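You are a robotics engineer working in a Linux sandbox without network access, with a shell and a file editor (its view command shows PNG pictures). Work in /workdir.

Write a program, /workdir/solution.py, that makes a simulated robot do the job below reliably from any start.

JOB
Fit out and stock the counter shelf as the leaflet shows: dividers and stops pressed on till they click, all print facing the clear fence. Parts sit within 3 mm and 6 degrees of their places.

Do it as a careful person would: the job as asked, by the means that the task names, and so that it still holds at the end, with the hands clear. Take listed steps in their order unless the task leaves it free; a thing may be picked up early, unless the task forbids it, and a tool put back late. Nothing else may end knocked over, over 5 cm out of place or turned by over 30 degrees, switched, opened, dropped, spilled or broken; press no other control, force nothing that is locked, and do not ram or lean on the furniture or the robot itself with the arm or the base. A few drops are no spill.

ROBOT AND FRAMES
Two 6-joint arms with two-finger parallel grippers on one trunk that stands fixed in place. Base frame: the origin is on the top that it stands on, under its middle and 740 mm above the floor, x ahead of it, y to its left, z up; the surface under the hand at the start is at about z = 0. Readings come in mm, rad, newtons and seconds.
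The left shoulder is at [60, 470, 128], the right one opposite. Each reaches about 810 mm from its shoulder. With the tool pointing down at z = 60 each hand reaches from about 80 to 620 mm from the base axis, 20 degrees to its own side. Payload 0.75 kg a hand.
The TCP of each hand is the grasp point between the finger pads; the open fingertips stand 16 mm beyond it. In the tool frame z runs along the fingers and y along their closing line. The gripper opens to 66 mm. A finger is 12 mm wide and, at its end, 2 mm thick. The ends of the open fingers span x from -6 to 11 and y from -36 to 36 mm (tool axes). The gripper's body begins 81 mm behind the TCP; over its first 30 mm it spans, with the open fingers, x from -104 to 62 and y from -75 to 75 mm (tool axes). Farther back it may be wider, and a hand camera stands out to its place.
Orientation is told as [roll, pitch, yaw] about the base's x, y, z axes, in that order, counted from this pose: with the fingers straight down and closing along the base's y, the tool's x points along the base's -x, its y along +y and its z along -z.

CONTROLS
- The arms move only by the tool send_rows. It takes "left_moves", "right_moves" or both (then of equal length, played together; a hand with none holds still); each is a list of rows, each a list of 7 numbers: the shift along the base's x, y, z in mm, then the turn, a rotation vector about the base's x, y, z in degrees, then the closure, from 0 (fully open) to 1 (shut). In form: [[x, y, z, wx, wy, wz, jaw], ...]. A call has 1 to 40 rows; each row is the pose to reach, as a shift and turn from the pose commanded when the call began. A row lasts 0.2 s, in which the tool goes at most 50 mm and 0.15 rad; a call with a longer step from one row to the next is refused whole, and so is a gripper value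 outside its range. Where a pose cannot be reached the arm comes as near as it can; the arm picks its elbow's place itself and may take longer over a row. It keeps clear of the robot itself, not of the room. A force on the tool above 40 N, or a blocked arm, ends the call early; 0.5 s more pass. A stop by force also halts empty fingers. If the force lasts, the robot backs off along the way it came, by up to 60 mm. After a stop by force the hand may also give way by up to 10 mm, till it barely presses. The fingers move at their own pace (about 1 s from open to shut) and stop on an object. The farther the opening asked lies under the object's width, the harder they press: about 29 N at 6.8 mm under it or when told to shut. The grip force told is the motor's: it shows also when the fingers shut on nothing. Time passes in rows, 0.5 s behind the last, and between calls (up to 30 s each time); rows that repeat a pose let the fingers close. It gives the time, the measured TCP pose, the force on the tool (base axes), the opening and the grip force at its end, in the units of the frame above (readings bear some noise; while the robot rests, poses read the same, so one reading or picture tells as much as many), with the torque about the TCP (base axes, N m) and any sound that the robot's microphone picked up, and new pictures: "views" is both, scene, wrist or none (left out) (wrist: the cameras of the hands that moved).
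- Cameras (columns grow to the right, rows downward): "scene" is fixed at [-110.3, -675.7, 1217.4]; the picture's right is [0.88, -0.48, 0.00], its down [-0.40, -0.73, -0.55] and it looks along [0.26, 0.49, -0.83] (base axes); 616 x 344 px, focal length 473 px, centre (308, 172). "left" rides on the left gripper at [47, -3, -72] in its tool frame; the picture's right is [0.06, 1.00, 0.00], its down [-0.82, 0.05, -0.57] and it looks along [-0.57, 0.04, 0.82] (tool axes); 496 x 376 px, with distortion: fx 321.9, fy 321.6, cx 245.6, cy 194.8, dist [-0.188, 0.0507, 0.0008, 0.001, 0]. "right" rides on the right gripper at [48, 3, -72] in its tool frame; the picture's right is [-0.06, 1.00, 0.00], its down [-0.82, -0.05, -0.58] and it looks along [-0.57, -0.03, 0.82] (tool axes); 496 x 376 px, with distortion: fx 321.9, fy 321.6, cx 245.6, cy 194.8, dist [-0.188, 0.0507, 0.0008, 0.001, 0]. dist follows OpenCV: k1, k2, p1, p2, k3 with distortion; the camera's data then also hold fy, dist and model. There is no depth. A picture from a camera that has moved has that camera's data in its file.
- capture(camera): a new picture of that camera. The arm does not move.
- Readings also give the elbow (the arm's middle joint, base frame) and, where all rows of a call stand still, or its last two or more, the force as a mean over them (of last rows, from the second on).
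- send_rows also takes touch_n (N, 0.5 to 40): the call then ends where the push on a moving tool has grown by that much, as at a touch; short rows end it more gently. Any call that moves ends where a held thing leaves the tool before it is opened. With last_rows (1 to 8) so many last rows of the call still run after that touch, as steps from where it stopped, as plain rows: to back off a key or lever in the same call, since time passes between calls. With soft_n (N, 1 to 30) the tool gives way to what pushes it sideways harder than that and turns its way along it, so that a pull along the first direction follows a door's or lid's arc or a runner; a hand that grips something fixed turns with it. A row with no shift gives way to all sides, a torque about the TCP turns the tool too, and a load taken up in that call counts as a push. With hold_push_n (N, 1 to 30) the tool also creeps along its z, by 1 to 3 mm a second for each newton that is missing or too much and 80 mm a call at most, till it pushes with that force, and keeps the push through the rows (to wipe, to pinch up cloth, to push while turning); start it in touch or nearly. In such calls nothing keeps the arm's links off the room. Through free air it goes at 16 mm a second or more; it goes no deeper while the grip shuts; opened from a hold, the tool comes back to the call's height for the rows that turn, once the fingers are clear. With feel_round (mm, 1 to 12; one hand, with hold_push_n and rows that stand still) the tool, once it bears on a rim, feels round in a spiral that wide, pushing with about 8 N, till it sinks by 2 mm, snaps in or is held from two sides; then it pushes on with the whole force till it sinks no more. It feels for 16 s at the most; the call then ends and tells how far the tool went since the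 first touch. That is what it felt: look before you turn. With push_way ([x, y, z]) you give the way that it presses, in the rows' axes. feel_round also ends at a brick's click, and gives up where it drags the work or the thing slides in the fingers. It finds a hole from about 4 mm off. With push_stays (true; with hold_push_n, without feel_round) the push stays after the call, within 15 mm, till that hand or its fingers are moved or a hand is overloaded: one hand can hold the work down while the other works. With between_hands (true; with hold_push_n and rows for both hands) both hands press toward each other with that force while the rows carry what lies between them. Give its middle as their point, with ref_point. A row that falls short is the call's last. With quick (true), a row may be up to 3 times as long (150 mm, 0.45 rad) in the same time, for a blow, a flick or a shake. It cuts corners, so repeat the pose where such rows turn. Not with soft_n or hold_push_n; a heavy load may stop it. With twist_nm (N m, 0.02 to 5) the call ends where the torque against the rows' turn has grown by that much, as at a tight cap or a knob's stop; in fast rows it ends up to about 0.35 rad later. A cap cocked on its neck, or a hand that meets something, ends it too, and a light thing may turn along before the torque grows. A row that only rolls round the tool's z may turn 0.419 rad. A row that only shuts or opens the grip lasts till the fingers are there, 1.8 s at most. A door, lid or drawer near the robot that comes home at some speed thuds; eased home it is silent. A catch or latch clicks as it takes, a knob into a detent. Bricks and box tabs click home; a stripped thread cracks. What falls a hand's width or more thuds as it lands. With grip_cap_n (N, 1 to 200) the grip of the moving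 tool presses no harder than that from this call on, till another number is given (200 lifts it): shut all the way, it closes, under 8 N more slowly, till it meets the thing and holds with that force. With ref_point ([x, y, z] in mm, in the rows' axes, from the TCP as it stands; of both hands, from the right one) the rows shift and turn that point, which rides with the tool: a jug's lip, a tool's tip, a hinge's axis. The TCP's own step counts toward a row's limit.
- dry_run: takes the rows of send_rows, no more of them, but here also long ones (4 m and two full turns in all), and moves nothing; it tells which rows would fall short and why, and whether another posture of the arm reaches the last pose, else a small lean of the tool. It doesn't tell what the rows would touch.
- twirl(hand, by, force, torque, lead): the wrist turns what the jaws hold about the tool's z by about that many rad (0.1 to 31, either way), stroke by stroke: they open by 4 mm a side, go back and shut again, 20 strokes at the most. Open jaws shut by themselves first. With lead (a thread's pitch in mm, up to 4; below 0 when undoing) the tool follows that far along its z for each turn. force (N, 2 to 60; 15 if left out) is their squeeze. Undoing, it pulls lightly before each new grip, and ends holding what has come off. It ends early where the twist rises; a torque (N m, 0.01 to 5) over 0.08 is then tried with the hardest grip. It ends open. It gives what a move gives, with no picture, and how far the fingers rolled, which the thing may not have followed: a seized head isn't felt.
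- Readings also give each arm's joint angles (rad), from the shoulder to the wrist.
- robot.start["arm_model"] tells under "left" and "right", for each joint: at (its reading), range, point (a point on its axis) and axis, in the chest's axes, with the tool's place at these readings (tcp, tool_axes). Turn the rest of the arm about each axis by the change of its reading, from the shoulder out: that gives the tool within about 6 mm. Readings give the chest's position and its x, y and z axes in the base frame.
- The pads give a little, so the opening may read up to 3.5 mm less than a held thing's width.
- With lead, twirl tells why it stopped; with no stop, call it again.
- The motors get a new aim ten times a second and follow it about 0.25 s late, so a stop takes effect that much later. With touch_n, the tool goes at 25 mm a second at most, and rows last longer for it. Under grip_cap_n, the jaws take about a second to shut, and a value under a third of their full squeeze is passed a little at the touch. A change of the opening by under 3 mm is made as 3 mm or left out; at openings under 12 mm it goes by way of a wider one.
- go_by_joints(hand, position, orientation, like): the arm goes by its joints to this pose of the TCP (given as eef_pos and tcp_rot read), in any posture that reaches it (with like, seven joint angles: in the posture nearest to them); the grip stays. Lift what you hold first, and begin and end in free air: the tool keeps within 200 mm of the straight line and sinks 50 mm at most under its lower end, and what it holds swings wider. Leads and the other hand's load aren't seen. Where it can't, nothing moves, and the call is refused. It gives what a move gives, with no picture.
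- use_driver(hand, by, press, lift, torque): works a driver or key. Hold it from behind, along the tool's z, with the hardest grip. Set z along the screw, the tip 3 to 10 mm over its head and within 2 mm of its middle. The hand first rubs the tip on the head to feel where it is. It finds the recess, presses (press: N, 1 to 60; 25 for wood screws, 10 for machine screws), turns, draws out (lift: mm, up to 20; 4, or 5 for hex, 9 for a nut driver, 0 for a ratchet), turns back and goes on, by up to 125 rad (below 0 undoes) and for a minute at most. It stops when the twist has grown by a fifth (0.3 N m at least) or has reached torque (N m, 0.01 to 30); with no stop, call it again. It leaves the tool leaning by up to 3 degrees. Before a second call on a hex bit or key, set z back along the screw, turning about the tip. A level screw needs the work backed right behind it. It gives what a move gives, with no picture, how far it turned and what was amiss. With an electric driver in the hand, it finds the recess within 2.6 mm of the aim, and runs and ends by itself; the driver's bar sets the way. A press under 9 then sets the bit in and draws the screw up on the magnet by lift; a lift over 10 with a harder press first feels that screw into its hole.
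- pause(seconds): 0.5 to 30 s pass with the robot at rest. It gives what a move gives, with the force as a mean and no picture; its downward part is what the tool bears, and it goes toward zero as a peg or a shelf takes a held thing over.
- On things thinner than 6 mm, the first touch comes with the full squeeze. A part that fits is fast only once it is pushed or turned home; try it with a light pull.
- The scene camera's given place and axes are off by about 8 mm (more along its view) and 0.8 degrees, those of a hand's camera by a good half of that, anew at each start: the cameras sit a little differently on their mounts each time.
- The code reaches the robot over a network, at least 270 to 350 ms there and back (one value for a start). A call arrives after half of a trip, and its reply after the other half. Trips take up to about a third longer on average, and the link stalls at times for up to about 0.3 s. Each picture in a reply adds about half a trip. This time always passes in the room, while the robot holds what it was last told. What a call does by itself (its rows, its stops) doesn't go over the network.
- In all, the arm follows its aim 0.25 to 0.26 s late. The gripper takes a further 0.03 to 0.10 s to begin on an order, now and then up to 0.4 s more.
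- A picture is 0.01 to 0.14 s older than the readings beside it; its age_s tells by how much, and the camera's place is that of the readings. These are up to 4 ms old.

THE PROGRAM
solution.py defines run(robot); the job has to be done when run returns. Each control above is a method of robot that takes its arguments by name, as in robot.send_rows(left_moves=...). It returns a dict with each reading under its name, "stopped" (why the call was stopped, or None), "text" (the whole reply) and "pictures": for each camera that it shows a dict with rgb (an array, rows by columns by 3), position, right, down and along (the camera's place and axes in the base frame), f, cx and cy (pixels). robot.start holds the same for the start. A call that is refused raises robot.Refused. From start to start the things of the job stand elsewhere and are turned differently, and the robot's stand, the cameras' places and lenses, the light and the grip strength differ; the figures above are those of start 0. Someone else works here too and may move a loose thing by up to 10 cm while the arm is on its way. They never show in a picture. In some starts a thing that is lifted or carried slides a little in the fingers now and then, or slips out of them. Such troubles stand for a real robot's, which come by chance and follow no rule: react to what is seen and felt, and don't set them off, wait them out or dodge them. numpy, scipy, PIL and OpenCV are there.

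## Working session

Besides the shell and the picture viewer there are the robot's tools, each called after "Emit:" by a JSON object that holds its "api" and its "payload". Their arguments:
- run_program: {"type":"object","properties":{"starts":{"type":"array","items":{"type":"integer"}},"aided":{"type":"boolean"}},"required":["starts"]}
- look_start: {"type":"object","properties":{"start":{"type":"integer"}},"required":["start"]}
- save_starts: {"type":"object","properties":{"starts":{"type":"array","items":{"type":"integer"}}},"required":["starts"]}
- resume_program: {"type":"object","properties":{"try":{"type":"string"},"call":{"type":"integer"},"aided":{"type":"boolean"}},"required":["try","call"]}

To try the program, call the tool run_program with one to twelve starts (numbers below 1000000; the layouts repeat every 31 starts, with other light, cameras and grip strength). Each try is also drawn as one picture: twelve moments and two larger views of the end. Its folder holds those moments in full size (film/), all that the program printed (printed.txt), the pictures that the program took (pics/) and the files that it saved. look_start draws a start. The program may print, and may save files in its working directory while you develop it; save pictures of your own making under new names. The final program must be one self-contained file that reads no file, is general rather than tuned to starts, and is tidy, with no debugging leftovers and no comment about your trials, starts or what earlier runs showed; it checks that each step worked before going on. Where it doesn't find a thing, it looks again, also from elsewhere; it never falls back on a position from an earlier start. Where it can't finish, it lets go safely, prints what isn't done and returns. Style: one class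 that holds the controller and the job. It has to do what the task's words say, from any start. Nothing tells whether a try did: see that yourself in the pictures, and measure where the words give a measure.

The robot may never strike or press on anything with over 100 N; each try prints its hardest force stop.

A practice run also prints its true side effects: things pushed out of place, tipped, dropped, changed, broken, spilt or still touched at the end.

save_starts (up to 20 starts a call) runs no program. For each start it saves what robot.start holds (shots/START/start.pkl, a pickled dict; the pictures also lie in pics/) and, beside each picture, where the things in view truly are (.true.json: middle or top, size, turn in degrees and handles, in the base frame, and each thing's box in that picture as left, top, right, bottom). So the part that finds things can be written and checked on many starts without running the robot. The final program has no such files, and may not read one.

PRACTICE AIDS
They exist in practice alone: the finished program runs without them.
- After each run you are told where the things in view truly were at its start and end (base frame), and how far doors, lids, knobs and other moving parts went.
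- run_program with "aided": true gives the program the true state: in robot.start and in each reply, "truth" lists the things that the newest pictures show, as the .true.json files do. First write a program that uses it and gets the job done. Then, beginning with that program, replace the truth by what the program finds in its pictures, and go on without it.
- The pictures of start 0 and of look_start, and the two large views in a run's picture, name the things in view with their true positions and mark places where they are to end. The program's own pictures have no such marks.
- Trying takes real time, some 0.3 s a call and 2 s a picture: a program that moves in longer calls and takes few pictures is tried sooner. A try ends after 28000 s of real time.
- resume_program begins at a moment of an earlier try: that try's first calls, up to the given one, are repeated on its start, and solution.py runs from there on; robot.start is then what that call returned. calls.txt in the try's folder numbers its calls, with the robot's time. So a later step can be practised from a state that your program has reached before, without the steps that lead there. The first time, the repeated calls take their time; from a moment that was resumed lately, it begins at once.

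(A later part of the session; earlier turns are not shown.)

```bash
cd /workdir; cat src/a_geom.py src/b_shapes.py
```

```text
"""Fits out and stocks the counter shelf as its leaflet shows.

Lengths are in mm, angles in rad unless they are named degrees; a pose is a 4 x 4 matrix.
"""
import itertools
from types import SimpleNamespace as Record

import cv2
import numpy as np
from scipy.optimize import least_squares
from scipy.spatial.transform import Rotation

HANDS = ('left', 'right')
SIDE = {'left': 1.0, 'right': -1.0}


# ---------------------------------------------------------------- poses

def turn(vector):
    return cv2.Rodrigues(np.asarray(vector, float))[0]


def turn_vector(R):
    return Rotation.from_matrix(R[:3, :3]).as_rotvec()


def pose(R=None, p=(0, 0, 0)):
    T = np.eye(4)
    T[:3, 3] = p
    if R is not None:
        T[:3, :3] = R[:3, :3]
    return T


def shift(x=0.0, y=0.0, z=0.0):
    return pose(None, (x, y, z))


def about(axis, degrees):
    return pose(turn(np.eye(3)['xyz'.index(axis)] * np.radians(degrees)))


def on_table(x, y, degrees):
    return shift(x, y) @ about('z', degrees)


def inverse(T):
    return pose(T[:3, :3].T, -T[:3, :3].T @ T[:3, 3])


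def rigid(T):
    return pose(turn(turn_vector(T)), T[:3, 3])


def apply(T, points):
    return np.asarray(points, float) @ T[:3, :3].T + T[:3, 3]


def from_twist(d):
    return pose(turn(d[3:]), d[:3])


def difference(A, B):
    """Shift and turn, in the base's axes, that lead from pose B to pose A."""
    return np.r_[A[:3, 3] - B[:3, 3], turn_vector(A[:3, :3] @ B[:3, :3].T)]


def moved(T, d):
    return pose(turn(d[3:]) @ T[:3, :3], T[:3, 3] + d[:3])


def heading(T):
    return np.degrees(np.arctan2(T[1, 0], T[0, 0]))


def levelled(T):
    return on_table(*T[:2, 3], heading(T))


def norm(v):
    return float(np.linalg.norm(v))


def unit(v):
    return v / norm(v)


def require(condition, trouble):
    if not condition:
        raise RuntimeError(trouble)


# ---------------------------------------------------------------- arms

JOINTS = [0, 1, 3, 4, 5, 6]
DOWN = about('y', 180)
DEAD_BAND = np.array([.004, .0105, .0045, .0015, .001, .0045])
STIFFNESS = np.array([90, 320, 280, 45, 98, 40.0])
TRIM = np.array([.015, .008, .012, .03, .03, .03])
POSE_WEIGHTS = np.array([1, 1, 1, 200, 200, 200.0])
FULL_OPENING = 66.0
TIP = np.array([3.7, 0.0, 15.4])
WIDEST_SWING = 1.333
TIGHT_FOLD = 2.4


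def make_arm(model, chest):
    axes = np.array(model['axis'])[JOINTS]
    tool = Rotation.from_matrix(np.array(model['tool_axes']).T).as_matrix()
    limits = np.array(model['range'])[JOINTS] + [.08, -.08]
    limits[0], limits[2, 0], limits[4, 0] = (-1.1, WIDEST_SWING), .55, .15
    return Record(zero=np.array(model['at'])[JOINTS], limits=limits,
                  points=np.array(model['point'])[JOINTS] + chest,
                  axes=axes / np.linalg.norm(axes, axis=1)[:, None],
                  tool=pose(tool, np.array(model['tcp']) + chest))


def forward(arm, q):
    """The tool's pose, its Jacobian and a point on each joint's axis."""
    R, p, axes, points = np.eye(3), np.zeros(3), [], []
    for axis, point, angle in zip(arm.axes, arm.points, q - arm.zero):
        axes.append(R @ axis)
        points.append(R @ point + p)
        R = R @ turn(axis * angle)
        p = points[-1] - R @ point
    T = pose(R, p) @ arm.tool
    axes, points = np.array(axes), np.array(points)
    return T, np.vstack([np.cross(axes, T[:3, 3] - points).T, axes.T]), points


def jacobian_at(arm, q, point):
    """The Jacobian of a point that is given in the tool's frame."""
    T, J, _ = forward(arm, q)
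    return np.vstack([J[:3] + np.cross(J[3:].T, T[:3, :3] @ point).T, J[3:]])


def solve_joints(arm, T, q):
    """Joint angles near q that bring the tool to T, or None."""
    before = np.inf
    for _ in range(40):
        now, J, _ = forward(arm, q)
        error = np.r_[T[:3, 3] - now[:3, 3], cv2.Rodrigues(T[:3, :3] @ now[:3, :3].T)[0][:, 0]] * POSE_WEIGHTS
        if norm(error) < .05:
            return q
        if abs(before - norm(error)) < .01 * norm(error):
            return None
        before, J = norm(error), J * POSE_WEIGHTS[:, None]
        step = np.linalg.solve(J.T @ J + 25 * np.eye(6), J.T @ error)
        q = np.clip(q + step * min(1, .5 / np.abs(step).max()), *arm.limits.T)
    return None


def natural_joints(arm, T):
    """The elbow-up posture with an untwisted forearm that brings the tool to T, or None."""
    wrist = T[:3, 3] - 200 * T[:3, 2] - arm.points[1]
    if not 170 < norm(wrist) < 606 or norm(wrist[:2]) < 140:
        return None
    bend = np.arccos(norm(wrist) / 606)
    q = np.array([np.arctan2(wrist[1], wrist[0]) * arm.axes[0, 2],
                  np.arccos(wrist[2] / norm(wrist)) - bend - .2, 2 * bend + .2, 0, 0, 0])
    q[4] = np.pi - q[1] - q[2]
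    roll = forward(arm, q)[0][:3, :3].T @ T[:3, :3]
    q[5] = np.arctan2(roll[1, 0] - roll[0, 1], roll[0, 0] + roll[1, 1]) * (arm.axes[5] @ arm.tool[:3, 2])
    q = solve_joints(arm, T, np.clip(q, *arm.limits.T))
    return q if q is not None and abs(q[3]) < 1.45 else None


# ---------------------------------------------------------------- solids
# A solid is a box, held as the matrix that maps the cube from -1 to 1 onto it.

def solid(T, low, high):
    low, high = np.array(low, float), np.array(high, float)
    return T @ shift(*(low + high) / 2) @ np.diag([*(high - low) / 2, 1])


def box_parts(solids):
    """Middles, axes and half sizes."""
    solids = np.reshape(solids, (-1, 4, 4))
    half = np.linalg.norm(solids[:, :3, :3], axis=1)
    return solids[:, :3, 3], solids[:, :3, :3] / half[:, None], half


def clearance(these, those, enough=60.0):
    """The least gap between two sets of solids, by separating axes; negative where they overlap."""
    (p, A, a), (q, B, b) = box_parts(these), box_parts(those)
    way = np.abs(np.einsum('ijk,jkl->ijl', p[:, None] - q, B)) - b
    i, j = np.nonzero(way.max(2) - np.linalg.norm(a, axis=1)[:, None] < enough)
    if len(i) == 0:
        return enough
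    A, a, b = A[i].transpose(0, 2, 1), a[i, :, None], b[j, None, :]
    R, t = A @ B[j], A @ (q[j] - p[i])[..., None]
    S, one, two = np.abs(R), [1, 2, 0], [2, 0, 1]
    own = np.abs(t) - a - (S * b).sum(2, keepdims=True)
    other = np.abs((t * R).sum(1, keepdims=True)) - (S * a).sum(1, keepdims=True) - b
    crossed = (np.abs(t[:, two] * R[:, one] - t[:, one] * R[:, two]) - a[:, one] * S[:, two] - a[:, two] * S[:, one]
               - b[..., one] * S[..., two] - b[..., two] * S[..., one] - .01) / np.sqrt(np.maximum(1 - R * R, 1e-6))
    return min(enough, np.max([gaps.max((1, 2)) for gaps in (own, other, crossed)], 0).min())


def lowest(solids):
    solids = np.reshape(solids, (-1, 4, 4))
    return (solids[:, 2, 3] - np.abs(solids[:, 2, :3]).sum(1)).min()


def hidden(eye, points, solids, grow=0.0):
    """Which points the solids hide from the eye."""
    out = np.zeros(len(points), bool)
    for middle, axes, half in zip(*box_parts(solids)):
        origin = (eye - middle) @ axes
        way = (points - eye) @ axes
        way[np.abs(way) < 1e-9] = 1e-9
        a, b = (-half - grow - origin) / way, (half + grow - origin) / way
        enter, leave = np.minimum(a, b).max(1), np.maximum(a, b).min(1)
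        out |= (enter < leave) & (enter < 1) & (leave > 0)
    return out


def finger_section(z, opening):
    """Span in x, and inner and outer y, of a finger at the tool's z."""
    back = min(TIP[2] - z, 68)
    return -2 - .42 * back, 9.2 + .28 * back, opening / 2 + .05 * back, opening / 2 + 2 + .42 * back


GRIPPER_BODY = np.array([solid(np.eye(4), low, high) for low, high in (
    ((-30, -75, -99), (20, 75, -74)), ((-42, -60, -102), (28, 60, -92)), ((18, -13, -94), (63, 13, -66)),
    ((-118, -28, -138), (14, 28, -96)), ((-43, -43, -228), (43, 43, -135)))])


def finger_solids(opening):
    solids, levels = [], (TIP[2], 11, 5, -2, -12, -24, -38, -74)
    for z1, z0 in zip(levels, levels[1:]):
        x0, x1, _, outer = finger_section(z0, opening)
        inner = finger_section(z1, opening)[2]
        solids += [solid(np.eye(4), (x0, inner, z0), (x1, outer, z1)), solid(np.eye(4), (x0, -outer, z0), (x1, -inner, z1))]
    return np.array(solids)


def gripper_solids(opening):
    return np.concatenate([GRIPPER_BODY, finger_solids(opening)])


# ---------------------------------------------------------------- shapes
# A shape holds its boxes and samples of its edges. Each sample is a row: point, tangent, the
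# normals of its two faces, the way to its brighter side (zero if unknown) and a weight.

UP = np.array([0, 0, 1.0])
NOWHERE = np.zeros(3)


def edge(a, b, normals, spacing, bright=NOWHERE, weight=1.0):
    a, b = np.array(a, float), np.array(b, float)
    count = max(1, round(norm(b - a) / spacing))
    return [np.r_[a + (b - a) * (k + .5) / count, (b - a) / norm(b - a), normals[0], normals[1], bright, weight]
            for k in range(count)]


def rectangle(x, y, a, b, z):
    return [(x - a, y - b, z), (x + a, y - b, z), (x + a, y + b, z), (x - a, y + b, z)]


def loft(rings, spacing, weights=1.0, lit=None):
    """Edges of the convex solid through rings of corners; lit is its 'cap' or 'band' if that is bright."""
    rings = np.array(rings, float)
    count, corners = rings.shape[:2]
    weights = np.broadcast_to(weights, count)

    def normal(*face):
        v = np.cross(face, np.roll(face, -1, 0)).sum(0)
        return v / norm(v) * np.sign(v @ (np.mean(face, 0) - rings.mean((0, 1))))

    faces = [[normal(*rings[0])] * corners]
    faces += [[normal(a[k - 1], a[k], b[k], b[k - 1]) for k in range(corners)] for a, b in zip(rings, rings[1:])]
    faces += [[normal(*rings[-1])] * corners]
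    rows = []
    for r, k in itertools.product(range(count), range(corners)):
        below, above, bright = faces[r][k], faces[r + 1][k], NOWHERE
        if lit == 'cap' and r == count - 1:
            bright = -below * (1, 1, 0)
        if lit == 'band' and max(below[2], above[2]) > .7:
            bright = -below if r == 0 else -above
        rows += edge(rings[r, k - 1], rings[r, k], (below, above), spacing, bright, weights[r])
        if r < count - 1:
            beside = faces[r + 1][(k + 1) % corners]
            if above @ beside < .5 and norm(rings[r + 1, k] - rings[r, k]) > 2.7:
                rows += edge(rings[r, k], rings[r + 1, k], (above, beside), spacing, NOWHERE, weights[r])
    return rows


def block(x, y, a, b, z0, z1, spacing, weights=1.0):
    rows = loft([rectangle(x, y, a, b, z0), rectangle(x, y, a, b, z1)], spacing, weights)
    return rows, [((x - a, y - b, z0), (x + a, y + b, z1))]


def slot(y, a, b, z0, z1, inner_a, inner_b, spacing):
    rows, boxes = block(0, y, a, b, z0, z1, spacing, (.5, 1))
    rim = np.array(rectangle(0, y, inner_a, inner_b, z1))
    for k in range(4):
        rows += edge(rim[k - 1], rim[k], (UP, UP), spacing, np.cross(rim[k] - rim[k - 1], UP))
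    return rows, boxes


def peg(x, y, a, b, spacing):
    rings = [rectangle(x, y, a, b, DECK), rectangle(x, y, a, b, PEG_TOP - 2.4),
             rectangle(x, y, a - .9, b - .9, PEG_TOP)]
    return loft(rings, spacing, (.4, .6, 1), 'cap'), [((x - a, y - b, DECK), (x + a, y + b, PEG_TOP - 2.4))]


def blade(a, z0, z1, radius, spacing, lit=None):
    """An upright plate, 3 mm thick, with rounded upper corners."""
    arc = [(a - radius * (1 - np.cos(t)), z1 - radius * (1 - np.sin(t))) for t in np.linspace(0, np.pi / 2, 5)]
    outline = [(-a, z0), (a, z0)] + arc + [(-x, z) for x, z in arc[::-1]]
    rows = loft([[(x, y, z) for x, z in outline] for y in (-1.5, 1.5)], spacing, 1.0, lit)
    return rows, [((-a, -1.5, z0), (a, 1.5, z1 - radius)), ((-a + .6 * radius, -1.5, z0), (a - .6 * radius, 1.5, z1))]


def shape_from(rows, solids):
    corners = np.vstack([apply(box, [(-1, -1, -1), (1, 1, 1)]) for box in solids] or [rows[:, :3]])
    return Record(rows=rows, points=rows[:, :3], tangents=rows[:, 3:6], normals=(rows[:, 6:9], rows[:, 9:12]),
                  bright=rows[:, 12:15], weights=rows[:, 15], solids=np.array(solids),
                  low=corners.min(0), high=corners.max(0), middle=(corners.min(0) + corners.max(0)) / 2)


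def make_shape(*pieces):
    return shape_from(np.array([row for piece in pieces for row in piece[0]]),
                      [solid(np.eye(4), *box) for piece in pieces for box in piece[1]])


def joined(shape, part, T):
    """The shape with a part added at this pose."""
    vectors = part.rows[:, 3:15].reshape(-1, 4, 3) @ T[:3, :3].T
    rows = np.c_[apply(T, part.points), vectors.reshape(-1, 12), part.weights / 2]
    return shape_from(np.vstack([shape.rows, rows]), [*shape.solids, *T @ part.solids])


def finger_edges(opening):
    rows, back = [], (-UP, -UP)
    for side in (1, -1):
        far, near = np.array([[-1.9, side * (opening / 2 + .55), TIP[2]], [8.26, side * (opening / 2 + 1.5), TIP[2]]])
        outer, inner = np.array([5, side * 10.95, -25]), np.array([-12.55, side * 3.45, -35])
        rows += edge(near + .08 * outer, near + outer, back, 1.5, (1, 0, 0))
        rows += edge(far + .06 * inner, far + inner, back, 1.5, (0, -side, 0))
        rows += edge(far + (1.5, 0, 0), far + (9.5, 0, 0), back, 1.3, (0, -side, 0))
    return make_shape((rows, []))


# The shelf's frame: x along it, y from the fence back to the header, z up from the table.
DECK, PEG_TOP = 18.0, 26.0
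RAILS, RAIL_Y = (-133.5, -24.5, 44.5, 133.5), .3
STUDS, STUD_Y = (-79.0, 10.0, 89.0), 1.0
FENCE_Y, HEADER_Y, PACK_Y = -64.2, 66.7, -32.6
# The holder's frame: x along it, y from its fence to its header, z up from the table.
HOLDER_FLOOR, HOLDER_SLOTS = 8.0, 24.0
PACK_SIZES = {'green': (90, 45, 68), 'blue': (50, 45, 90), 'red': (70, 45, 75)}
PRINTED, CLICKING, PANELS = (*PACK_SIZES, 'header'), ('stop', 'divider'), ('fence', 'header')

SHAPES = {
    'shelf': make_shape(block(0, 0, 148.2, 78.2, 3, DECK, 5, (.3, 1)),
                        slot(FENCE_Y, 140, 6.4, DECK, 28, 136, 2.7, 5),
                        slot(HEADER_Y, 94.8, 6.4, DECK, 38, 90.9, 2.5, 5),
                        *[peg(x, RAIL_Y, 2.75, 45, 4) for x in RAILS],
                        *[peg(x, STUD_Y, 11.8, 4.3, 3) for x in STUDS]),
    'holder': make_shape(block(0, 0, 144.8, 37.3, 0, HOLDER_FLOOR, 5, (.4, 1)),
                         block(0, -HOLDER_SLOTS, 140.5, 7, HOLDER_FLOOR, 24.4, 5),
                         block(0, HOLDER_SLOTS, 95.5, 7, HOLDER_FLOOR, 24.4, 5)),
    'stop': make_shape(block(0, 0, 16, 8.2, 0, 11, 2), blade(16, 11, 42, 8, 2)),
    'divider': make_shape(block(0, 0, 48.9, 7, 0, 10.8, 3, .7), blade(54, 10.8, 55, 12.2, 3, 'band')),
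    'fence': make_shape(block(0, 0, 135, 2, 0, 34, 4)),
    'header': make_shape(block(0, 0, 90, 2, 0, 135, 4)),
    **{kind: make_shape(block(0, 0, a / 2, b / 2, 0, c, 3, (.5, 1))) for kind, (a, b, c) in PACK_SIZES.items()},
}


def solids_of(kind, T):
    return list(T @ SHAPES[kind].solids)


def lying(kind, axis='x', degrees=90):
    """The pose, over the origin, in which a part lies once it has tipped that far; a foot props its blade up."""
    _, foot, top = SHAPES[kind].high
    slant = np.degrees(np.arctan((foot - 1.5) / (top - 11))) * (kind in CLICKING)
    T = about(axis, degrees + slant) @ shift(*-SHAPES[kind].middle)
    return shift(z=-lowest(solids_of(kind, T))) @ T


# The poses that look different in which a thing can rest on the table; it stands in the first.
RESTS = {'shelf': [np.eye(4)], 'holder': [np.eye(4)],
         **{kind: [np.eye(4), lying(kind)] for kind in (*CLICKING, *PANELS)},
         **{kind: [np.eye(4), lying(kind), lying(kind, 'y')] for kind in PACK_SIZES}}
```

```bash
cd /workdir; cat src/c_vision.py src/c_wsearch.py
```

```text
# ---------------------------------------------------------------- pictures

def make_view(picture):
    axes = np.array([picture['right'], picture['down'], picture['along']]).T
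    rgb = np.ascontiguousarray(picture['rgb'])
    return Record(rgb=rgb, pose=pose(Rotation.from_matrix(axes).as_matrix(), picture['position']),
                  focal=np.array([picture['f'], picture.get('fy', picture['f'])]),
                  centre=np.array([picture['cx'], picture['cy']]),
                  lens=np.array(picture.get('dist', np.zeros(5)), float),
                  covered=np.zeros(rgb.shape[:2], bool), others=[], slopes=None, tints=None)


def project(view, points):
    """Pixels of points in the base frame, and their depths."""
    P = (points - view.pose[:3, 3]) @ view.pose[:3, :3]
    depth = np.maximum(P[..., 2], 1.0)
    x, y = P[..., 0] / depth, P[..., 1] / depth
    r = np.minimum(x * x + y * y, 1.8)
    k1, k2, p1, p2, k3 = view.lens
    gain = 1 + r * (k1 + r * (k2 + r * k3))
    bent = np.stack([x * gain + 2 * p1 * x * y + p2 * (r + 2 * x * x),
                     y * gain + p1 * (r + 2 * y * y) + 2 * p2 * x * y], -1)
    return bent * view.focal + view.centre, P[..., 2]


def in_sight(view, points):
    """Which points fall on a part of the picture that the hand's own fingers leave free."""
    pixels, depth = project(view, points)
    height, width = view.covered.shape
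    u, v = np.clip(pixels[..., 0], 0, width - 1).astype(int), np.clip(pixels[..., 1], 0, height - 1).astype(int)
    return (depth > 20) & (u > 2) & (u < width - 4) & (v > 2) & (v < height - 4) & ~view.covered[v, u]


def sample(image, pixels):
    grid = pixels.astype(np.float32).reshape(-1, pixels.shape[-2], 2)
    return cv2.remap(image, grid, None, cv2.INTER_LINEAR).reshape(pixels.shape[:-1] + image.shape[2:])


def finger_cover(view, tool, opening):
    """The pixels that the hand's own fingers fill."""
    wedge = np.zeros(view.covered.shape, np.uint8)
    for side in (1, -1):
        def corners(z, side=side):
            x0, x1, inner, outer = finger_section(z, opening)
            return [(x0, side * (inner + .045 * (TIP[2] - z)), z), (x1 - 1, side * (outer - 1), z),
                    (x1, side * inner, z), (x0, side * outer, z)]
        for z in np.arange(TIP[2], -50, -8):
            pixels, depth = project(view, apply(tool, corners(z) + corners(z - 8)))
            if (depth > 8).all():
                cv2.fillConvexPoly(wedge, cv2.convexHull(np.round(pixels).astype(np.int32)), 1)
    dark = (cv2.blur(view.rgb, (3, 3)).max(2) < 55).astype(np.uint8)
    dark = cv2.morphologyEx(dark, cv2.MORPH_OPEN, np.ones((15, 15), np.uint8))
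    dark[:int(view.centre[1])] = 0
    wedge |= dark & cv2.dilate(wedge, np.ones((61, 61), np.uint8))
    return cv2.dilate(wedge, cv2.getStructuringElement(cv2.MORPH_ELLIPSE, (9, 9))) > 0


def slopes(view):
    """Colour gradients along the columns and rows, relative to the brightness round about."""
    if view.slopes is None:
        image = cv2.GaussianBlur(view.rgb.astype(np.float32), (0, 0), .5)
        level = 32 * (cv2.GaussianBlur(image.mean(2), (0, 0), 8)[..., None] + 25)
        view.slopes = cv2.Scharr(image, -1, 1, 0) / level, cv2.Scharr(image, -1, 0, 1) / level
    return view.slopes


def visible_samples(view, shape, T, blockers):
    eye, points = apply(inverse(T), view.pose[:3, 3]), apply(T, shape.points)
    way = eye - shape.points
    way /= np.linalg.norm(way, axis=1)[:, None]
    facing = np.maximum(*[(way * n).sum(1) for n in shape.normals]) > .01
    index = np.flatnonzero(facing & (np.abs((way * shape.tangents).sum(1)) < .985) & in_sight(view, points))
    index = index[~hidden(eye, shape.points[index], shape.solids, -.3)]
    return index[~hidden(view.pose[:3, 3], points[index], [*blockers, *view.others], 1.0)]


def find_edges(view, shape, T, index, reach):
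    """For each edge sample: its normal in the picture, and the places and strengths of edges along that."""
    points = apply(T, shape.points[index])
    pixels = project(view, points)[0]
    along = project(view, points + .3 * shape.tangents[index] @ T[:3, :3].T)[0] - pixels
    along /= np.linalg.norm(along, axis=1)[:, None] + 1e-9
    across = np.c_[-along[:, 1], along[:, 0]]
    bright = ((project(view, points + .01 * shape.bright[index] @ T[:3, :3].T)[0] - pixels) * across).sum(1)
    offsets = np.arange(-reach - 1, reach + 1.01, .5)
    line = pixels[:, None] + offsets[None, :, None] * across[:, None]
    du, dv = [sum(sample(slope, line + s * along[:, None]) for s in (-1.5, 0, 1.5)) / 3 for slope in slopes(view)]
    rise = du * across[:, 0, None, None] + dv * across[:, 1, None, None]
    skew = du * along[:, 0, None, None] + dv * along[:, 1, None, None]
    size = np.sqrt((rise ** 2).mean(2))
    middle = size[:, 1:-1]
    strength = np.maximum(middle - 1.5 * np.sqrt((skew ** 2).mean(2))[:, 1:-1], 0)
    strength *= (middle > size[:, :-2]) & (middle >= size[:, 2:])
    strength *= np.where(rise.sum(2)[:, 1:-1] * bright[:, None] < -1e-9, .03, 1)
    strength *= sample(view.covered.astype(np.float32), line)[:, 1:-1] < .5
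    best, rows = np.argsort(-strength, axis=1)[:, :4], np.arange(len(index))[:, None]
    before, peak, after = size[rows, best], size[rows, best + 1], size[rows, best + 2]
    fine = np.clip(.5 * (before - after) / np.minimum(before - 2 * peak + after, -1e-9), -.5, .5)
    strength = strength[rows, best]
    strength = strength ** 2 / (strength ** 2 + .012 ** 2) * (strength / (strength[:, :1] + 1e-9)) ** .4
    return across, (pixels * across).sum(1)[:, None] + offsets[best + 1] + .5 * fine, strength


def edge_terms(view, shape, T, edges, frame, width):
    """Normal equations for a move of the shape, in the given frame, onto the edges; and the weight found and sought."""
    index, across, places, strength = edges
    points, axes, weights = apply(T, shape.points[index]), frame[:3, :3], shape.weights[index]
    here = (project(view, points + np.vstack([NOWHERE, .05 * axes.T])[:, None])[0] * across).sum(2)
    slope = (here[1:] - here[0]).T / .05
    J = np.c_[slope, np.cross((points - frame[:3, 3]) @ axes, slope)]
    gaps = places - here[0][:, None]
    likely = strength * np.exp(-.5 * (gaps / width) ** 2)
    mass = likely.sum(1)
    weighted = J.T * (.3 * weights * mass / (mass + .15) / width ** 2)
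    found = weights @ (strength * np.exp(-.5 * (gaps / .8) ** 2)).max(1)
    return weighted @ J, weighted @ ((likely * gaps).sum(1) / (mass + 1e-9)), found, weights.sum()


def edges_of(view, shape, T, reach, blockers):
    index = visible_samples(view, shape, T, blockers)
    return (index, *find_edges(view, shape, T, index, reach)) if len(index) > 3 else None


def widths(reach):
    return np.geomspace(.6 * reach, max(.25 * reach, .5), 4)


def twist_in(frame, T, guess):
    """The move, in the given frame, that leads from the guess to T."""
    change = inverse(frame) @ T @ inverse(guess) @ frame
    return np.r_[change[:3, 3], cv2.Rodrigues(change[:3, :3])[0][:, 0]]


def twisted(frame, twist, T):
    return frame @ from_twist(twist) @ inverse(frame) @ T


def fit_shape(views, shape, guess, frame, spread, reaches=(8, 4, 2), blockers=(), start=None):
    """Lays the shape's edges on those in the views.

    spread tells how far the pose may lie from the guess, as shifts and turns in the given frame.
    The result holds the pose, the share of the visible edges that were found and their count.
    """
    T, prior = guess if start is None else start, np.diag(1 / np.array(spread, float) ** 2)
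    result = Record(pose=T, score=0.0, count=0, information=prior)
    for reach in reaches:
        seen = [(view, edges) for view in views if (edges := edges_of(view, shape, T, reach, blockers))]
        if not seen:
            return result
        for width in widths(reach):
            H, g, found, sought = map(sum, zip(*[edge_terms(view, shape, T, edges, frame, width) for view, edges in seen]))
            T = twisted(frame, np.linalg.solve(H + prior, g - prior @ twist_in(frame, T, guess)), T)
        result = Record(pose=rigid(T), score=found / sought, count=sum(len(edges[0]) for _, edges in seen),
                        information=H + prior)
    return result


def fit_together(own, witness, bodies, frame, spread):
    """Refines the bodies (shape, pose, guess, spread, blockers) and the witness's pose, which has this spread."""
    movers = [*bodies, witness]
    prior = np.diag(1 / np.r_[np.ravel([body.spread for body in bodies]), spread] ** 2)
    blocks = np.eye(len(prior)).reshape(len(movers), 6, -1)
    for reach in (3, 2):
        seen = [(view, body, block - (view is witness) * blocks[-1], edges)
                for body, block in zip(bodies, blocks) for view in (own, witness)
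                if (edges := edges_of(view, body.shape, body.pose, reach, body.blockers))]
        for width in widths(reach):
            H, g = prior.copy(), -prior @ np.ravel([twist_in(frame, mover.pose, mover.guess) for mover in movers])
            for view, body, block, edges in seen:
                terms = edge_terms(view, body.shape, body.pose, edges, frame, width)
                H, g = H + block.T @ terms[0] @ block, g + block.T @ terms[1]
            for mover, twist in zip(movers, np.linalg.solve(H, g).reshape(-1, 6)):
                mover.pose = rigid(twisted(frame, twist, mover.pose))


def best_fit(views, shape, guess, frame, spread, tries, reaches=(8, 4, 2), blockers=()):
    """The best of several fits that begin at poses scattered round the guess."""
    draws = np.random.default_rng(0).normal(size=(tries, 6)) * spread * .7
    draws[0] = 0
    fits = [fit_shape(views, shape, guess, frame, spread, reaches, blockers, twisted(frame, d, guess)) for d in draws]
    most = max(fit.count for fit in fits) + 1
    return max(fits, key=lambda fit: fit.score * min(1, 1.25 * fit.count / most)
               - norm(twist_in(frame, fit.pose, guess) / spread) ** 2 / (most + 40))


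# ---------------------------------------------------------------- colours and plans
# A tint is (red over green, blue over green, lightness), each as a logarithm and relative to the table.

COLOURS = {
    'shelf': ((-.25, .065, -2.2), (.0, .25, .15)),
    'holder': ((.09, -.42, -.9), (.3, -.07, .2)),
    'stop': ((.32, -2.5, -1.4), (1.0, -.2, .3)),
    'green': ((-1.5, -1.3, -1.1), (-.25, -.2, .3)),
    'blue': ((-.9, .28, -1.5), (-.05, 1.2, .3)),
    'red': ((.42, -.06, -1.6), (2.2, .45, .3)),
    'band': ((-.15, -3.0, -1.4), (.15, -.7, .2)),
    'table': ((-.03, -.035, -.5), (.03, .02, .25)),
    'paper': ((-.02, .0, .06), (.08, .09, .9)),
}
WORK_AREA = (-70, -720), (720, 620)


def log_tints(rgb):
    red, green, blue = np.moveaxis(np.log(rgb.astype(np.float32) + 8), -1, 0)
    return np.stack([red - green, blue - green, (red + green + blue) / 3], -1)


def table_tint(views):
    """The commonest tint of the table's top in these views."""
    cells = plan_cells((100, -500), (500, 500), 0, 15).reshape(-1, 3)
    tints = np.vstack([log_tints(sample(cv2.blur(view.rgb, (5, 5)), project(view, cells)[0]))[in_sight(view, cells)]
                       for view in views])
    tint = np.median(tints, 0)
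    for width in (2, 1, 1):
        tint = np.median(tints[(np.abs(tints - tint) < width * np.array([.025, .025, .3])).all(1)], 0)
    return tint


def tints(view):
    if view.tints is None:
        view.tints = log_tints(cv2.GaussianBlur(view.rgb.astype(np.float32), (0, 0), .9)) - view.hand.table
    return view.tints


def coloured(view, colour):
    low, high = COLOURS[colour]
    return ((tints(view) > low) & (tints(view) < high)).all(2).astype(np.float32)


def bright_lines(view):
    """How far each pixel stands out as part of a thin, pale line."""
    light = cv2.GaussianBlur(log_tints(view.rgb)[..., 2], (0, 0), .7)
    ridge = cv2.morphologyEx(light, cv2.MORPH_TOPHAT, cv2.getStructuringElement(cv2.MORPH_ELLIPSE, (9, 9)))
    pale = (np.abs(tints(view)[..., :2] - (0, .03)) < .06).all(2) & (tints(view)[..., 2] > -.1)
    return cv2.dilate(np.clip(ridge / .12, 0, 1) * pale, np.ones((2, 2))).astype(np.float32)


def plan_cells(low, high, z, size):
    x, y = np.meshgrid(np.arange(low[0], high[0], size), np.arange(low[1], high[1], size))
    return np.stack([x, y, np.full_like(x, z)], -1).astype(float)


def plan_of(views, images, cells):
    """The mean of the images over a level grid of cells, and by how much the views see each cell."""
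    total, seen = np.zeros((2, *cells.shape[:2]), np.float32)
    for view, image in zip(views, images):
        distance = np.linalg.norm(cells - view.pose[:3, 3], axis=2)
        weight = in_sight(view, cells) * np.minimum(1, (450 / distance) ** 4)
        total += weight * sample(image, project(view, cells)[0])
        seen += weight
    return total / (seen + 1e-6), seen


def best_places(plan, cells, template, angles, count):
    """The poses, with their scores, at which a template of rectangles (x0, y0, x1, y1, weight) fits best."""
    size = cells[0, 1, 0] - cells[0, 0, 0]
    reach = int(1.42 * np.abs(np.array(template)[:, :4]).max() / size) + 1
    x, y = np.meshgrid(*[np.arange(-reach, reach + 1) * size] * 2)
    scores, apart = [], np.maximum(1.9 * np.array(template[0][2:4]), 14)
    for angle in np.radians(angles):
        u, v = x * np.cos(angle) + y * np.sin(angle), y * np.cos(angle) - x * np.sin(angle)
        kernel = np.zeros_like(u)
        for x0, y0, x1, y1, weight in template:
            inside = (np.clip(np.minimum(u - x0, x1 - u) / size + .5, 0, 1)
                      * np.clip(np.minimum(v - y0, y1 - v) / size + .5, 0, 1))
            kernel += weight * inside / inside.sum()
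        scores.append(cv2.filter2D(plan, -1, kernel, borderType=cv2.BORDER_CONSTANT))
    best, which, places = np.max(scores, 0), np.argmax(scores, 0), []
    for _ in range(count):
        k = np.unravel_index(best.argmax(), best.shape)
        places.append((float(best[k]), on_table(*cells[k][:2], angles[which[k]])))
        best[(np.abs(apply(inverse(places[-1][1]), cells)[..., :2]) < apart).all(2)] = -1
    return places


def outlined(a, b, rim):
    """A template for a rectangle with half sides a and b that stands out from a rim round it."""
    share = a * b / ((a + rim) * (b + rim) - a * b)
    return [(-a, -b, a, b, 1 + share), (-a - rim, -b - rim, a + rim, b + rim, -1 - share)]


def search_plan(colour, height, cell, template, step, least, poses):
    return Record(colour=colour, height=height, cell=cell, template=template, angles=np.arange(0, 180, step),
                  least=least, poses=poses)


EITHER_WAY = [np.eye(4), about('z', 180)]
SEARCHES = {
    'shelf': search_plan('shelf', DECK, 6, outlined(148, 78, 25), 5, .08, EITHER_WAY),
    'holder': search_plan('holder', 12, 4, outlined(145, 37, 15), 3, .25, EITHER_WAY),
    'divider': search_plan(None, 55, 2, [(-46, -1.5, 46, 1.5, 1.5), (-62, -7, 62, 7, -1.5)], 2, .2, [np.eye(4)]),
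    'stop': search_plan('stop', 8, 3, outlined(17, 20, 8), 15, .3,
                        [about('z', degrees) @ lying('stop') for degrees in range(0, 360, 30)]),
    **{kind: search_plan(kind, c, 3, outlined(a / 2, b / 2, 10), 6, .25,
                         [about('z', degrees) for degrees in (0, 90, 45, -45)])
       for kind, (a, b, c) in PACK_SIZES.items()},
}
RESTING = (8, 8, 1.5, .01, .01, .15)


def likely_places(kind, views, count):
    """Poses on the table where the views' colours suggest a thing of this kind."""
    spec = SEARCHES[kind]
    cells = plan_cells(*WORK_AREA, spec.height, spec.cell)
    plan, seen = plan_of(views, [coloured(v, spec.colour) if spec.colour else bright_lines(v) for v in views], cells)
    places = best_places(plan * (seen > .03), cells, spec.template, spec.angles, count)
    return [(score, place) for score, place in places if score > spec.least]


def view_worth(view, shape, T, blockers):
    """How much of the shape the view shows, and from how near."""
    return len(visible_samples(view, shape, T, blockers)) / norm(view.pose[:3, 3] - T[:3, 3])


def apart(view, others):
    """How far the view lies from the nearest of the others, up to a distance that makes it a new one."""
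    return min([norm(view.pose[:3, 3] - other.pose[:3, 3]) for other in others if other] + [200])


def best_views(views, shape, T, blockers, count):
    worth = [view_worth(view, shape, T, blockers) for view in views]
    return [views[k] for k in np.argsort(worth)[::-1][:count] if worth[k] > .3 * max(worth)]


def search(kind, shape, views, count, blockers):
    """Fits of the things of this kind on the table, the best first."""
    fits = []
    for likeness, place in likely_places(kind, views, count):
        poses = [place @ T for T in SEARCHES[kind].poses]
        near = best_views(views, shape, poses[0], blockers, 4)
        fit = max((fit_shape(near, shape, T, place, RESTING, (7, 4, 2), blockers) for T in poses),
                  key=lambda fit: fit.score)
        fit.likeness = likeness
        if all(norm(fit.pose[:3, 3] - other.pose[:3, 3]) > 15 for other in fits):
            fits.append(fit)
    return sorted(fits, key=lambda fit: -fit.score * fit.likeness)


def face_points(view, kind, T, side, blockers):
    """The points that the view shows of a thing's front (side -1) or back (side 1), where print may lie."""
    a, b, top = SHAPES[kind].high
    low, high = (top - 42, top - 14) if kind == 'header' else (12, top - 12)
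    points = apply(T, np.random.default_rng(0).uniform((11 - a, 0, low), (a - 11, 0, high), (60, 3)) + (0, side * b, 0))
    way = view.pose[:3, 3] - points.mean(0)
    facing = side * T[:3, 1] @ way > .2 * norm(way) and norm(way) < 650
    return points[facing & in_sight(view, points) & ~hidden(view.pose[:3, 3], points, blockers + view.others, 2.0)]


def print_evidence(views, kind, T, blockers):
    """Above zero if the print lies on the front at this pose, below if on the back; near zero if unseen."""
    evidence = 0.0
    for side in (-1, 1):
        found = [tint for view in views if len(points := face_points(view, kind, T, side, blockers))
                 for tint in sample(tints(view), project(view, points)[0])]
        if len(found) > 15:
            printed = (np.abs(np.array(found)[:, :2] - (0, .02)).max(1) > .12).mean()
            evidence += -side * (printed - .5) * min(len(found), 120) / 60
    return evidence


def find_leaflets(views):
    """Solids for the leaflets, which lean back from the edge where the table's colour ends."""
    cells = plan_cells((330, -700), (720, 900), 0, 5)
    paper, table = [plan_of(views, [coloured(v, colour) for v in views], cells)[0] for colour in ('paper', 'table')]
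    template = [(-210, 5, 210, 70, 1.3), (-210, -35, 210, -5, -.7), (-240, 0, -212, 30, -.1), (212, 0, 240, 30, -.1)]
    places = best_places(paper * (1 - table) - .5 * table, cells, template, np.arange(-120, -59, 2), 2)
    return [solid(place @ about('x', -28), (-218, -3, 0), (218, 90, 303)) for score, place in places if score > .45]


def bare_table(views, cells):
    """How surely each cell shows the bare table."""
    return plan_of(views, [coloured(view, 'table') for view in views], cells)[0]
```

```bash
cd /workdir; cat src/c_xhunt.py src/d_paths.py
```

```text
# ---------------------------------------------------------------- the hunt for a thing that may lie in any way

DIRECTIONS = np.arange(8) * np.pi / 8
STRAY = 110.0
ASKEW = np.array([5, 5, 5, .08, .08, .08])
CHANCE = np.random.default_rng(0)


def line_strength(view, way):
    """How sharp an edge runs this way through each pixel, and which pixels lie on an edge's crest."""
    along = np.array([np.cos(way), np.sin(way)])
    x, y = np.meshgrid(*[np.arange(-7, 8)] * 2)
    kernel = np.exp(-.5 * ((x * along[0] + y * along[1]) / 3.5) ** 2 - .5 * ((y * along[0] - x * along[1]) / .6) ** 2)
    du, dv = slopes(view)
    rise = np.float32(dv * along[0] - du * along[1])
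    size = np.sqrt((cv2.filter2D(rise - cv2.GaussianBlur(rise, (0, 0), 3), -1, kernel / kernel.sum()) ** 2).mean(2))
    plain = (cv2.filter2D(rise, -1, kernel) ** 2).mean(2)
    beside = [np.roll(plain, (round(side * along[0]), round(-side * along[1])), (0, 1)) for side in (1.2, -1.2)]
    return size, (plain >= np.maximum(*beside)) & (plain > (.8 * size * kernel.sum()) ** 2)


def wooden(view):
    return cv2.morphologyEx(coloured(view, 'holder'), cv2.MORPH_CLOSE, np.ones((5, 5)))


def strange_edges(view, known):
    """For each direction, each pixel's distance from an edge that runs that way and is none of a known thing."""
    explained = np.uint8(view.covered | (cv2.erode(wooden(view), np.ones((5, 5))) > 0))
    for shape, T, blockers in known:
        index = visible_samples(view, shape, T, blockers)
        ends = [project(view, apply(T, shape.points[index] + s * shape.tangents[index]))[0] for s in (-3, 3)]
        cv2.polylines(explained, list(np.int32(np.round(np.stack(ends, 1)))), False, 1, 4)
    sizes, ridges = map(np.array, zip(*[line_strength(view, way) for way in DIRECTIONS]))
    least = np.maximum(.8 * sizes.max(0), max(.004, 3.8 * np.median(sizes[:, explained == 0])))
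    return np.array([cv2.distanceTransform(np.uint8(~edges), cv2.DIST_L2, 3)
                     for edges in ridges & (sizes > least) & (explained == 0)])


def edge_gains(distances, width):
    """How much nearer to an edge each pixel lies than its surroundings do."""
    near = np.exp(-.5 * (distances / width) ** 2)
    gains = np.array([each - cv2.GaussianBlur(each, (0, 0), 10 + 2 * width) for each in near])
    gains[:, [0, -1]] = gains[:, :, [0, -1]] = 0
    return gains


def edge_scores(views, gains, rows, R, p):
    """For many poses at once: what the edge samples gain in the views."""
    scores = np.zeros(len(p))
    for part in np.array_split(np.arange(len(p)), 1 + len(p) // 500):
        points, tangents = [rows[:, k:k + 3] @ R[part].transpose(0, 2, 1) for k in (0, 3)]
        points += p[part, None]
        for view, gain in zip(views, gains):
            eyes = np.einsum('ij,ijk->ik', view.pose[:3, 3] - p[part], R[part])
            facing = np.maximum(*[eyes @ rows[:, k:k + 3].T - (rows[:, :3] * rows[:, k:k + 3]).sum(1) for k in (6, 9)])
            pixels = project(view, points)[0]
            along = project(view, points + tangents)[0] - pixels
            way = np.int32(np.arctan2(along[..., 1], along[..., 0]) / DIRECTIONS[1] + 16.5) % len(DIRECTIONS)
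            u, v = np.int32(np.clip(pixels + .5, 0, np.array(gain.shape[:0:-1]) - 1)).transpose(2, 0, 1)
            scores[part] += (gain[way, v, u] * (facing > 0)).sum(1)
    return scores


def cells_round(spot, size):
    """Places on the table round the spot, and the odds that a thing has strayed to each."""
    cells = plan_cells(spot - 2.5 * STRAY, spot + 2.5 * STRAY + 1, 0, size).reshape(-1, 3)
    odds = np.exp(-.5 * (np.linalg.norm(cells - spot, axis=1) / STRAY) ** 2)
    return cells, odds / odds.sum()


def shows_wood(views, kind, T):
    """Whether the holder's colour fills most of the place that a part at this pose would cover."""
    points = apply(T, CHANCE.uniform(SHAPES[kind].low, SHAPES[kind].high, (80, 3)))
    shown = [sample(wooden(view), project(view, points)[0])[in_sight(view, points)] for view in views]
    return np.concatenate(shown + [[0]]).mean() > .65


def scattered_poses(kind, spot, solids, raised, count):
    """Turns and middles of a thing round the spot: at rest on the table, or raised and aslant near the solids."""
    (cells, odds), shape = cells_round(spot, 8), SHAPES[kind]
    middles, axes, halves = box_parts(solids)
    way = np.einsum('ijk,jkl->ijl', (cells[:, None] - middles) * (1, 1, 0), axes)
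    beside = (np.abs(way) < halves + .4 * norm(shape.high - shape.low)).all(2)
    heights = np.minimum((beside * (middles[:, 2] + halves[:, 2])).max(1), 75) * raised
    odds = odds * (1e-6 + (heights > 0))
    index, rests = CHANCE.choice(len(cells), count, p=odds / odds.sum()), CHANCE.choice(RESTS[kind], count)
    slants = CHANCE.normal(size=(count, 3)) * (.3, .3, 0) * raised * CHANCE.random((count, 1))
    R = (Rotation.from_rotvec(slants) * Rotation.from_rotvec(CHANCE.uniform(0, 2 * np.pi, (count, 1)) * UP)).as_matrix()
    z = rests[:, 2, :3] @ shape.middle + rests[:, 2, 3] + heights[index] * CHANCE.random(count)
    return R @ rests[:, :3, :3], cells[index] + z[:, None] * UP


def climb(kind, views, distances, R, p, raised):
    """Lets the best of the poses climb by random moves to ones that lie better on the edges; the best come first."""
    shape = SHAPES[kind]
    rows = shape.rows[np.linspace(0, len(shape.rows) - 1, 60).astype(int)]
    rows[:, :3] -= shape.middle
    freedom = np.array([1, 1, raised, raised, raised, 1]) * np.repeat([1.3, 3.2 / (shape.high - shape.low).max()], 3)
    for width, keep, tries in ((6, 1000, 1), (6, 700, 12), (5, 400, 16), (4, 200, 24), (3, 120, 30), (2, 100, 40)):
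        gains = [edge_gains(each, width) for each in distances]
        for _ in range(1 + 2 * (tries > 1)):
            moves = CHANCE.normal(size=(len(p) * tries, 6)) * CHANCE.random((len(p) * tries, 1)) * width * freedom
            moves[::tries] = 0
            R = Rotation.from_rotvec(moves[:, 3:]).as_matrix() @ np.repeat(R, tries, 0)
            p = np.repeat(p, tries, 0) + moves[:, :3]
            scores = edge_scores(views, gains, rows, R, p).reshape(-1, tries)
            best = np.argsort(-scores.max(1))[:keep]
            R, p = R[best * tries + scores.argmax(1)[best]], p[best * tries + scores.argmax(1)[best]]
    return [pose(turned, middle) @ shift(*-shape.middle) for turned, middle in zip(R, p)]


def hunt(kind, shape, views, spot, known, solids):
    """Fits of a thing that stands or lies anyhow round the spot, by the edges that nothing else explains."""
    def borne(T, slack):
        return abs(min(lowest(T @ shape.solids), clearance(T @ shape.solids, solids))) < slack

    distances, fits = [strange_edges(view, known) for view in views], []
    for raised in (False, True)[:1 + (kind in PLACES)]:
        tried = []
        for T in climb(kind, views, distances, *scattered_poses(kind, spot, solids, raised, 100000), raised):
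            if len(tried) < 10 and borne(T, 10) and all(norm(difference(T, other) * POSE_WEIGHTS) > 12 for other in tried):
                tried.append(T)
                frame = shift(*apply(T, SHAPES[kind].middle))
                fit = fit_shape(views, shape, T, frame, ASKEW if raised else RESTING, (5, 3, 2), solids)
                fit.worth = fit.score * fit.count ** .3 * (1 - .05 * raised)
                if borne(fit.pose, 4.5) and (kind == 'holder' or not shows_wood(views, kind, fit.pose)):
                    fits.append(fit)
    return sorted(fits, key=lambda fit: -fit.worth)


# ---------------------------------------------------------------- paths

TRUNK = [solid(np.eye(4), (-250, -36, 0), (24, 36, 800)),
         *[solid(about('z', degrees), (-r, -.42 * r, 0), (r, .42 * r, top))
           for r, top in ((51, 48), (38, 115)) for degrees in (0, 45, 90, 135)]]
UNSEEN_TABLE = [solid(np.eye(4), (-100, -900, 0), (900, 900, 150)), solid(np.eye(4), (480, -900, 0), (900, 900, 265))]
SIGHT = 20.0
FLOOR = 88.0


def tool_pose(position, yaw, pitch=0.0):
    return shift(*position) @ about('z', yaw) @ about('y', pitch) @ DOWN


def looking_pose(hand, target, distance, azimuth, elevation):
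    """The tool's pose that shows the target in the free part of the hand's picture."""
    T = tool_pose(target, azimuth, elevation + SIGHT - 90)
    return T @ shift(*(-hand.camera[:3, 3] - distance * about('y', -SIGHT)[:3, 2]))


def spaced(arm, waypoints, pace):
    """Joint angles along the waypoints, about pace mm apart."""
    dense = [waypoints[0]]
    for a, b in zip(waypoints, waypoints[1:]):
        dense += list(np.linspace(a, b, 2 + int(np.abs(b - a).max() / .1))[1:])
    poses = [forward(arm, q)[0] for q in dense]
    steps = [difference(b, a) for a, b in zip(poses, poses[1:])]
    lengths = np.cumsum([0] + [max(norm(d[:3]), 330 * norm(d[3:]), 1e-6) for d in steps])
    marks = np.linspace(0, lengths[-1], 2 + int(lengths[-1] / pace))[1:]
    return np.array([np.interp(marks, lengths, joint) for joint in np.array(dense).T]).T


def rows_to(arm, start, aims, jaw):
    """The rows that lead from one set of joint angles to each of the others."""
    steps = [difference(forward(arm, aim)[0], forward(arm, start)[0]) for aim in aims]
    return [[*map(float, np.r_[step[:3], np.degrees(step[3:])]), jaw] for step in steps]


def nearest_joints(arm, T, q, slack):
    """Joint angles near q that bring the tool to T or, at the end of its reach, within the slack of it; else None."""
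    exact = solve_joints(arm, T, q)
    if exact is not None:
        return exact
    near = least_squares(lambda x: difference(T, forward(arm, x)[0]) * POSE_WEIGHTS, np.clip(q, *arm.limits.T),
                         bounds=arm.limits.T, max_nfev=20)
    return near.x if norm(near.fun) < slack else None


def straight_line(arm, q, goal):
    """Joint angles that lead the tool straight to the goal, or None."""
    start = forward(arm, q)[0]
    way, line = difference(goal, start), []
    for part in np.linspace(0, 1, 2 + int(max(norm(way[:3]), 200 * norm(way[3:])) / 15))[1:]:
        q = nearest_joints(arm, moved(start, way * part), q, 5)
        if q is None:
            return None
        line.append(q)
    return line


def hand_solids(hand):
    """The gripper and what it holds, in the tool's frame."""
    held = solids_of(hand.held.kind, hand.held.pose) if hand.held else []
    return np.array([*gripper_solids(hand.opening), *held])


def link_solid(a, b, radius):
    way = (b - a) / norm(b - a)
    side = np.cross(way, (0, 0, 1) if abs(way[2]) < .9 else (1, 0, 0))
    side /= norm(side)
    return solid(pose(np.c_[way, side, np.cross(way, side)], a), (-radius,) * 3, (norm(b - a) + radius, radius, radius))


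def arm_solids(arm, q, opening):
    T, _, points = forward(arm, q)
    corners = [points[1] * (1, 1, 0), *points[1:5]]
    return [*T @ gripper_solids(opening), *[link_solid(a, b, 42) for a, b in zip(corners, corners[1:])]]


def arm_room(arm, carried, q, solids):
    """The tool's pose, and how far the forearm and what it carries are from the solids and from the table."""
    T, _, joints = forward(arm, q)
    moving = np.array([*T @ carried, link_solid(joints[2], joints[4], 36)])
    return Record(pose=T, gap=clearance(moving, solids), height=lowest(moving))


def raised(arm, q, height, pull):
    """The posture with the wrist that much higher and nearer its shoulder, or None."""
    T, _, joints = forward(arm, q)
    out = (joints[4] - joints[1]) * (1, 1, 0)
    return solve_joints(arm, shift(*(UP * height - pull * out / norm(out))) @ T, q)


def grow_route(arm, outs, ins, free):
    """Lengthens the ways out of the start and out of the goal by random steps till two of them join; or None."""
    trees, fold = (outs, ins), max(TIGHT_FOLD, outs[0][0][2], ins[0][0][2])
    for count in range(1600):
        near, far = trees[count % 2], trees[1 - count % 2]
        way = near[int(len(near) * CHANCE.random() ** .5)]
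        q = np.clip(way[-1] + CHANCE.normal(size=6) * CHANCE.choice([.05, .12, .3]), *arm.limits.T)
        if q[2] <= fold and abs(q[3]) < 1.5 and free(way[-1], q):
            near.append([*way, q])
            if free(q, far[-1][-1]):
                route = [*outs[-1], *ins[-1][::-1]]
                for k in range(len(route) - 2, 0, -1):
                    if free(route[k - 1], route[k + 1]):
                        del route[k]
                return route[1:]
    return None


def find_route(arm, carried, start, goal, solids, floor, margin=30.0):
    """Waypoints in joint angles from start to goal that keep the margin and the floor, as far as the two ends allow."""
    solids = np.array(solids)
    ends = [arm_room(arm, carried, q, solids) for q in (start, goal)]

    def free(a, b):
        for q in spaced(arm, [a, b], 20):
            room, gap, height = arm_room(arm, carried, q, solids), margin, floor
            for end in ends:
                way = difference(room.pose, end.pose)
                gap = min(gap, min(end.gap, .75 * end.gap) - 1.5 + .1 * norm(way[:3]))
                height = min(height, end.height - 3 + 2 * max(0, norm(way[:2]) + 100 * norm(way[3:]) - 15))
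            if room.gap < gap or room.height < height:
                return False
        return True

    def exits(q):
        lifted = [raised(arm, q, height, pull) for height, pull in
                  ((50, 0), (100, 0), (60, 40), (150, 0), (130, 70), (200, 130), (120, 170), (0, 110), (260, 220))]
        backed = solve_joints(arm, forward(arm, q)[0] @ shift(z=-90), q)
        return [q] + [end for end in (*lifted[:2], backed, *lifted[2:]) if end is not None and free(q, end)]

    if free(start, goal):
        return [goal]
    outs, ins = exits(start), exits(goal)
    pairs = sorted(itertools.product(enumerate(outs), enumerate(ins)), key=lambda pair: pair[0][0] + pair[1][0])
    for (_, a), (_, b) in pairs:
        if free(a, b):
            return [a, b, goal]
    for (_, a), (_, b) in pairs[::3]:
        folded = [np.r_[q[0], -.45, 1.6, 0, 1.9, q[5]] for q in (a, b)]
        if free(a, folded[0]) and free(*folded) and free(folded[1], b):
            return [a, *folded, b, goal]
    return grow_route(arm, [[start, q] for q in outs], [[goal, q] for q in ins], free)


# ---------------------------------------------------------------- calibration

def corrected_arm(hand, errors):
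    """The arm up to the true fingers, given the errors of its six joints and of its camera's mount."""
    mount = hand.camera @ from_twist(errors[6:]) @ inverse(hand.camera)
    return Record(**{**vars(hand.model), 'zero': hand.model.zero - errors[:6],
                     'tool': hand.model.tool @ mount})


ERROR_SPREAD = np.array([.03, .015, .015, .05, .05, .05, 4, 4, 6, .006, .006, .006])
SIGHTING_SPREAD = np.array([.6, .6, .6, .002, .002, .002])


def make_sighting(view, fit):
    """The shelf as the camera sees it, and the weights for a misfit, taken in the shelf's frame."""
    camera = inverse(fit.pose) @ view.pose
    R = camera[:3, :3]
    carry = np.block([[R, np.cross(camera[:3, 3], R.T).T], [np.zeros((3, 3)), R]]) * SIGHTING_SPREAD
    covariance = np.linalg.inv(fit.information) + carry @ carry.T
    return Record(hand=view.hand, q=view.q, shelf=inverse(camera), weights=np.linalg.inv(np.linalg.cholesky(covariance)))


def fit_errors(hands, sightings, shelf):
    """The errors of each arm and the shelf's pose that explain the sightings, and each one's misfit."""
    def misfits(x):
        arms = {hand.name: corrected_arm(hand, errors * ERROR_SPREAD) for hand, errors in zip(hands, x[3:].reshape(-1, 12))}
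        T = on_table(*x[:3])
        return np.array([s.weights @ twist_in(T, forward(arms[s.hand.name], s.q)[0] @ s.hand.camera @ s.shelf, T)
                         for s in sightings])

    def residuals(x):
        rows = misfits(x)
        squares = (rows ** 2).sum(1, keepdims=True) / 30 + 1e-9
        return np.r_[(rows * np.sqrt(np.log1p(squares) / squares)).ravel(), x[3:]]

    x = np.concatenate([[*shelf[:2, 3], heading(shelf)], *[hand.errors / ERROR_SPREAD for hand in hands]])
    x = least_squares(lambda x: np.r_[misfits(x).ravel(), x[3:]], x, loss='soft_l1', f_scale=3, max_nfev=15).x
    x = least_squares(residuals, x, max_nfev=15).x
    return x[3:].reshape(-1, 12) * ERROR_SPREAD, on_table(*x[:3]), np.linalg.norm(misfits(x), axis=1)
```

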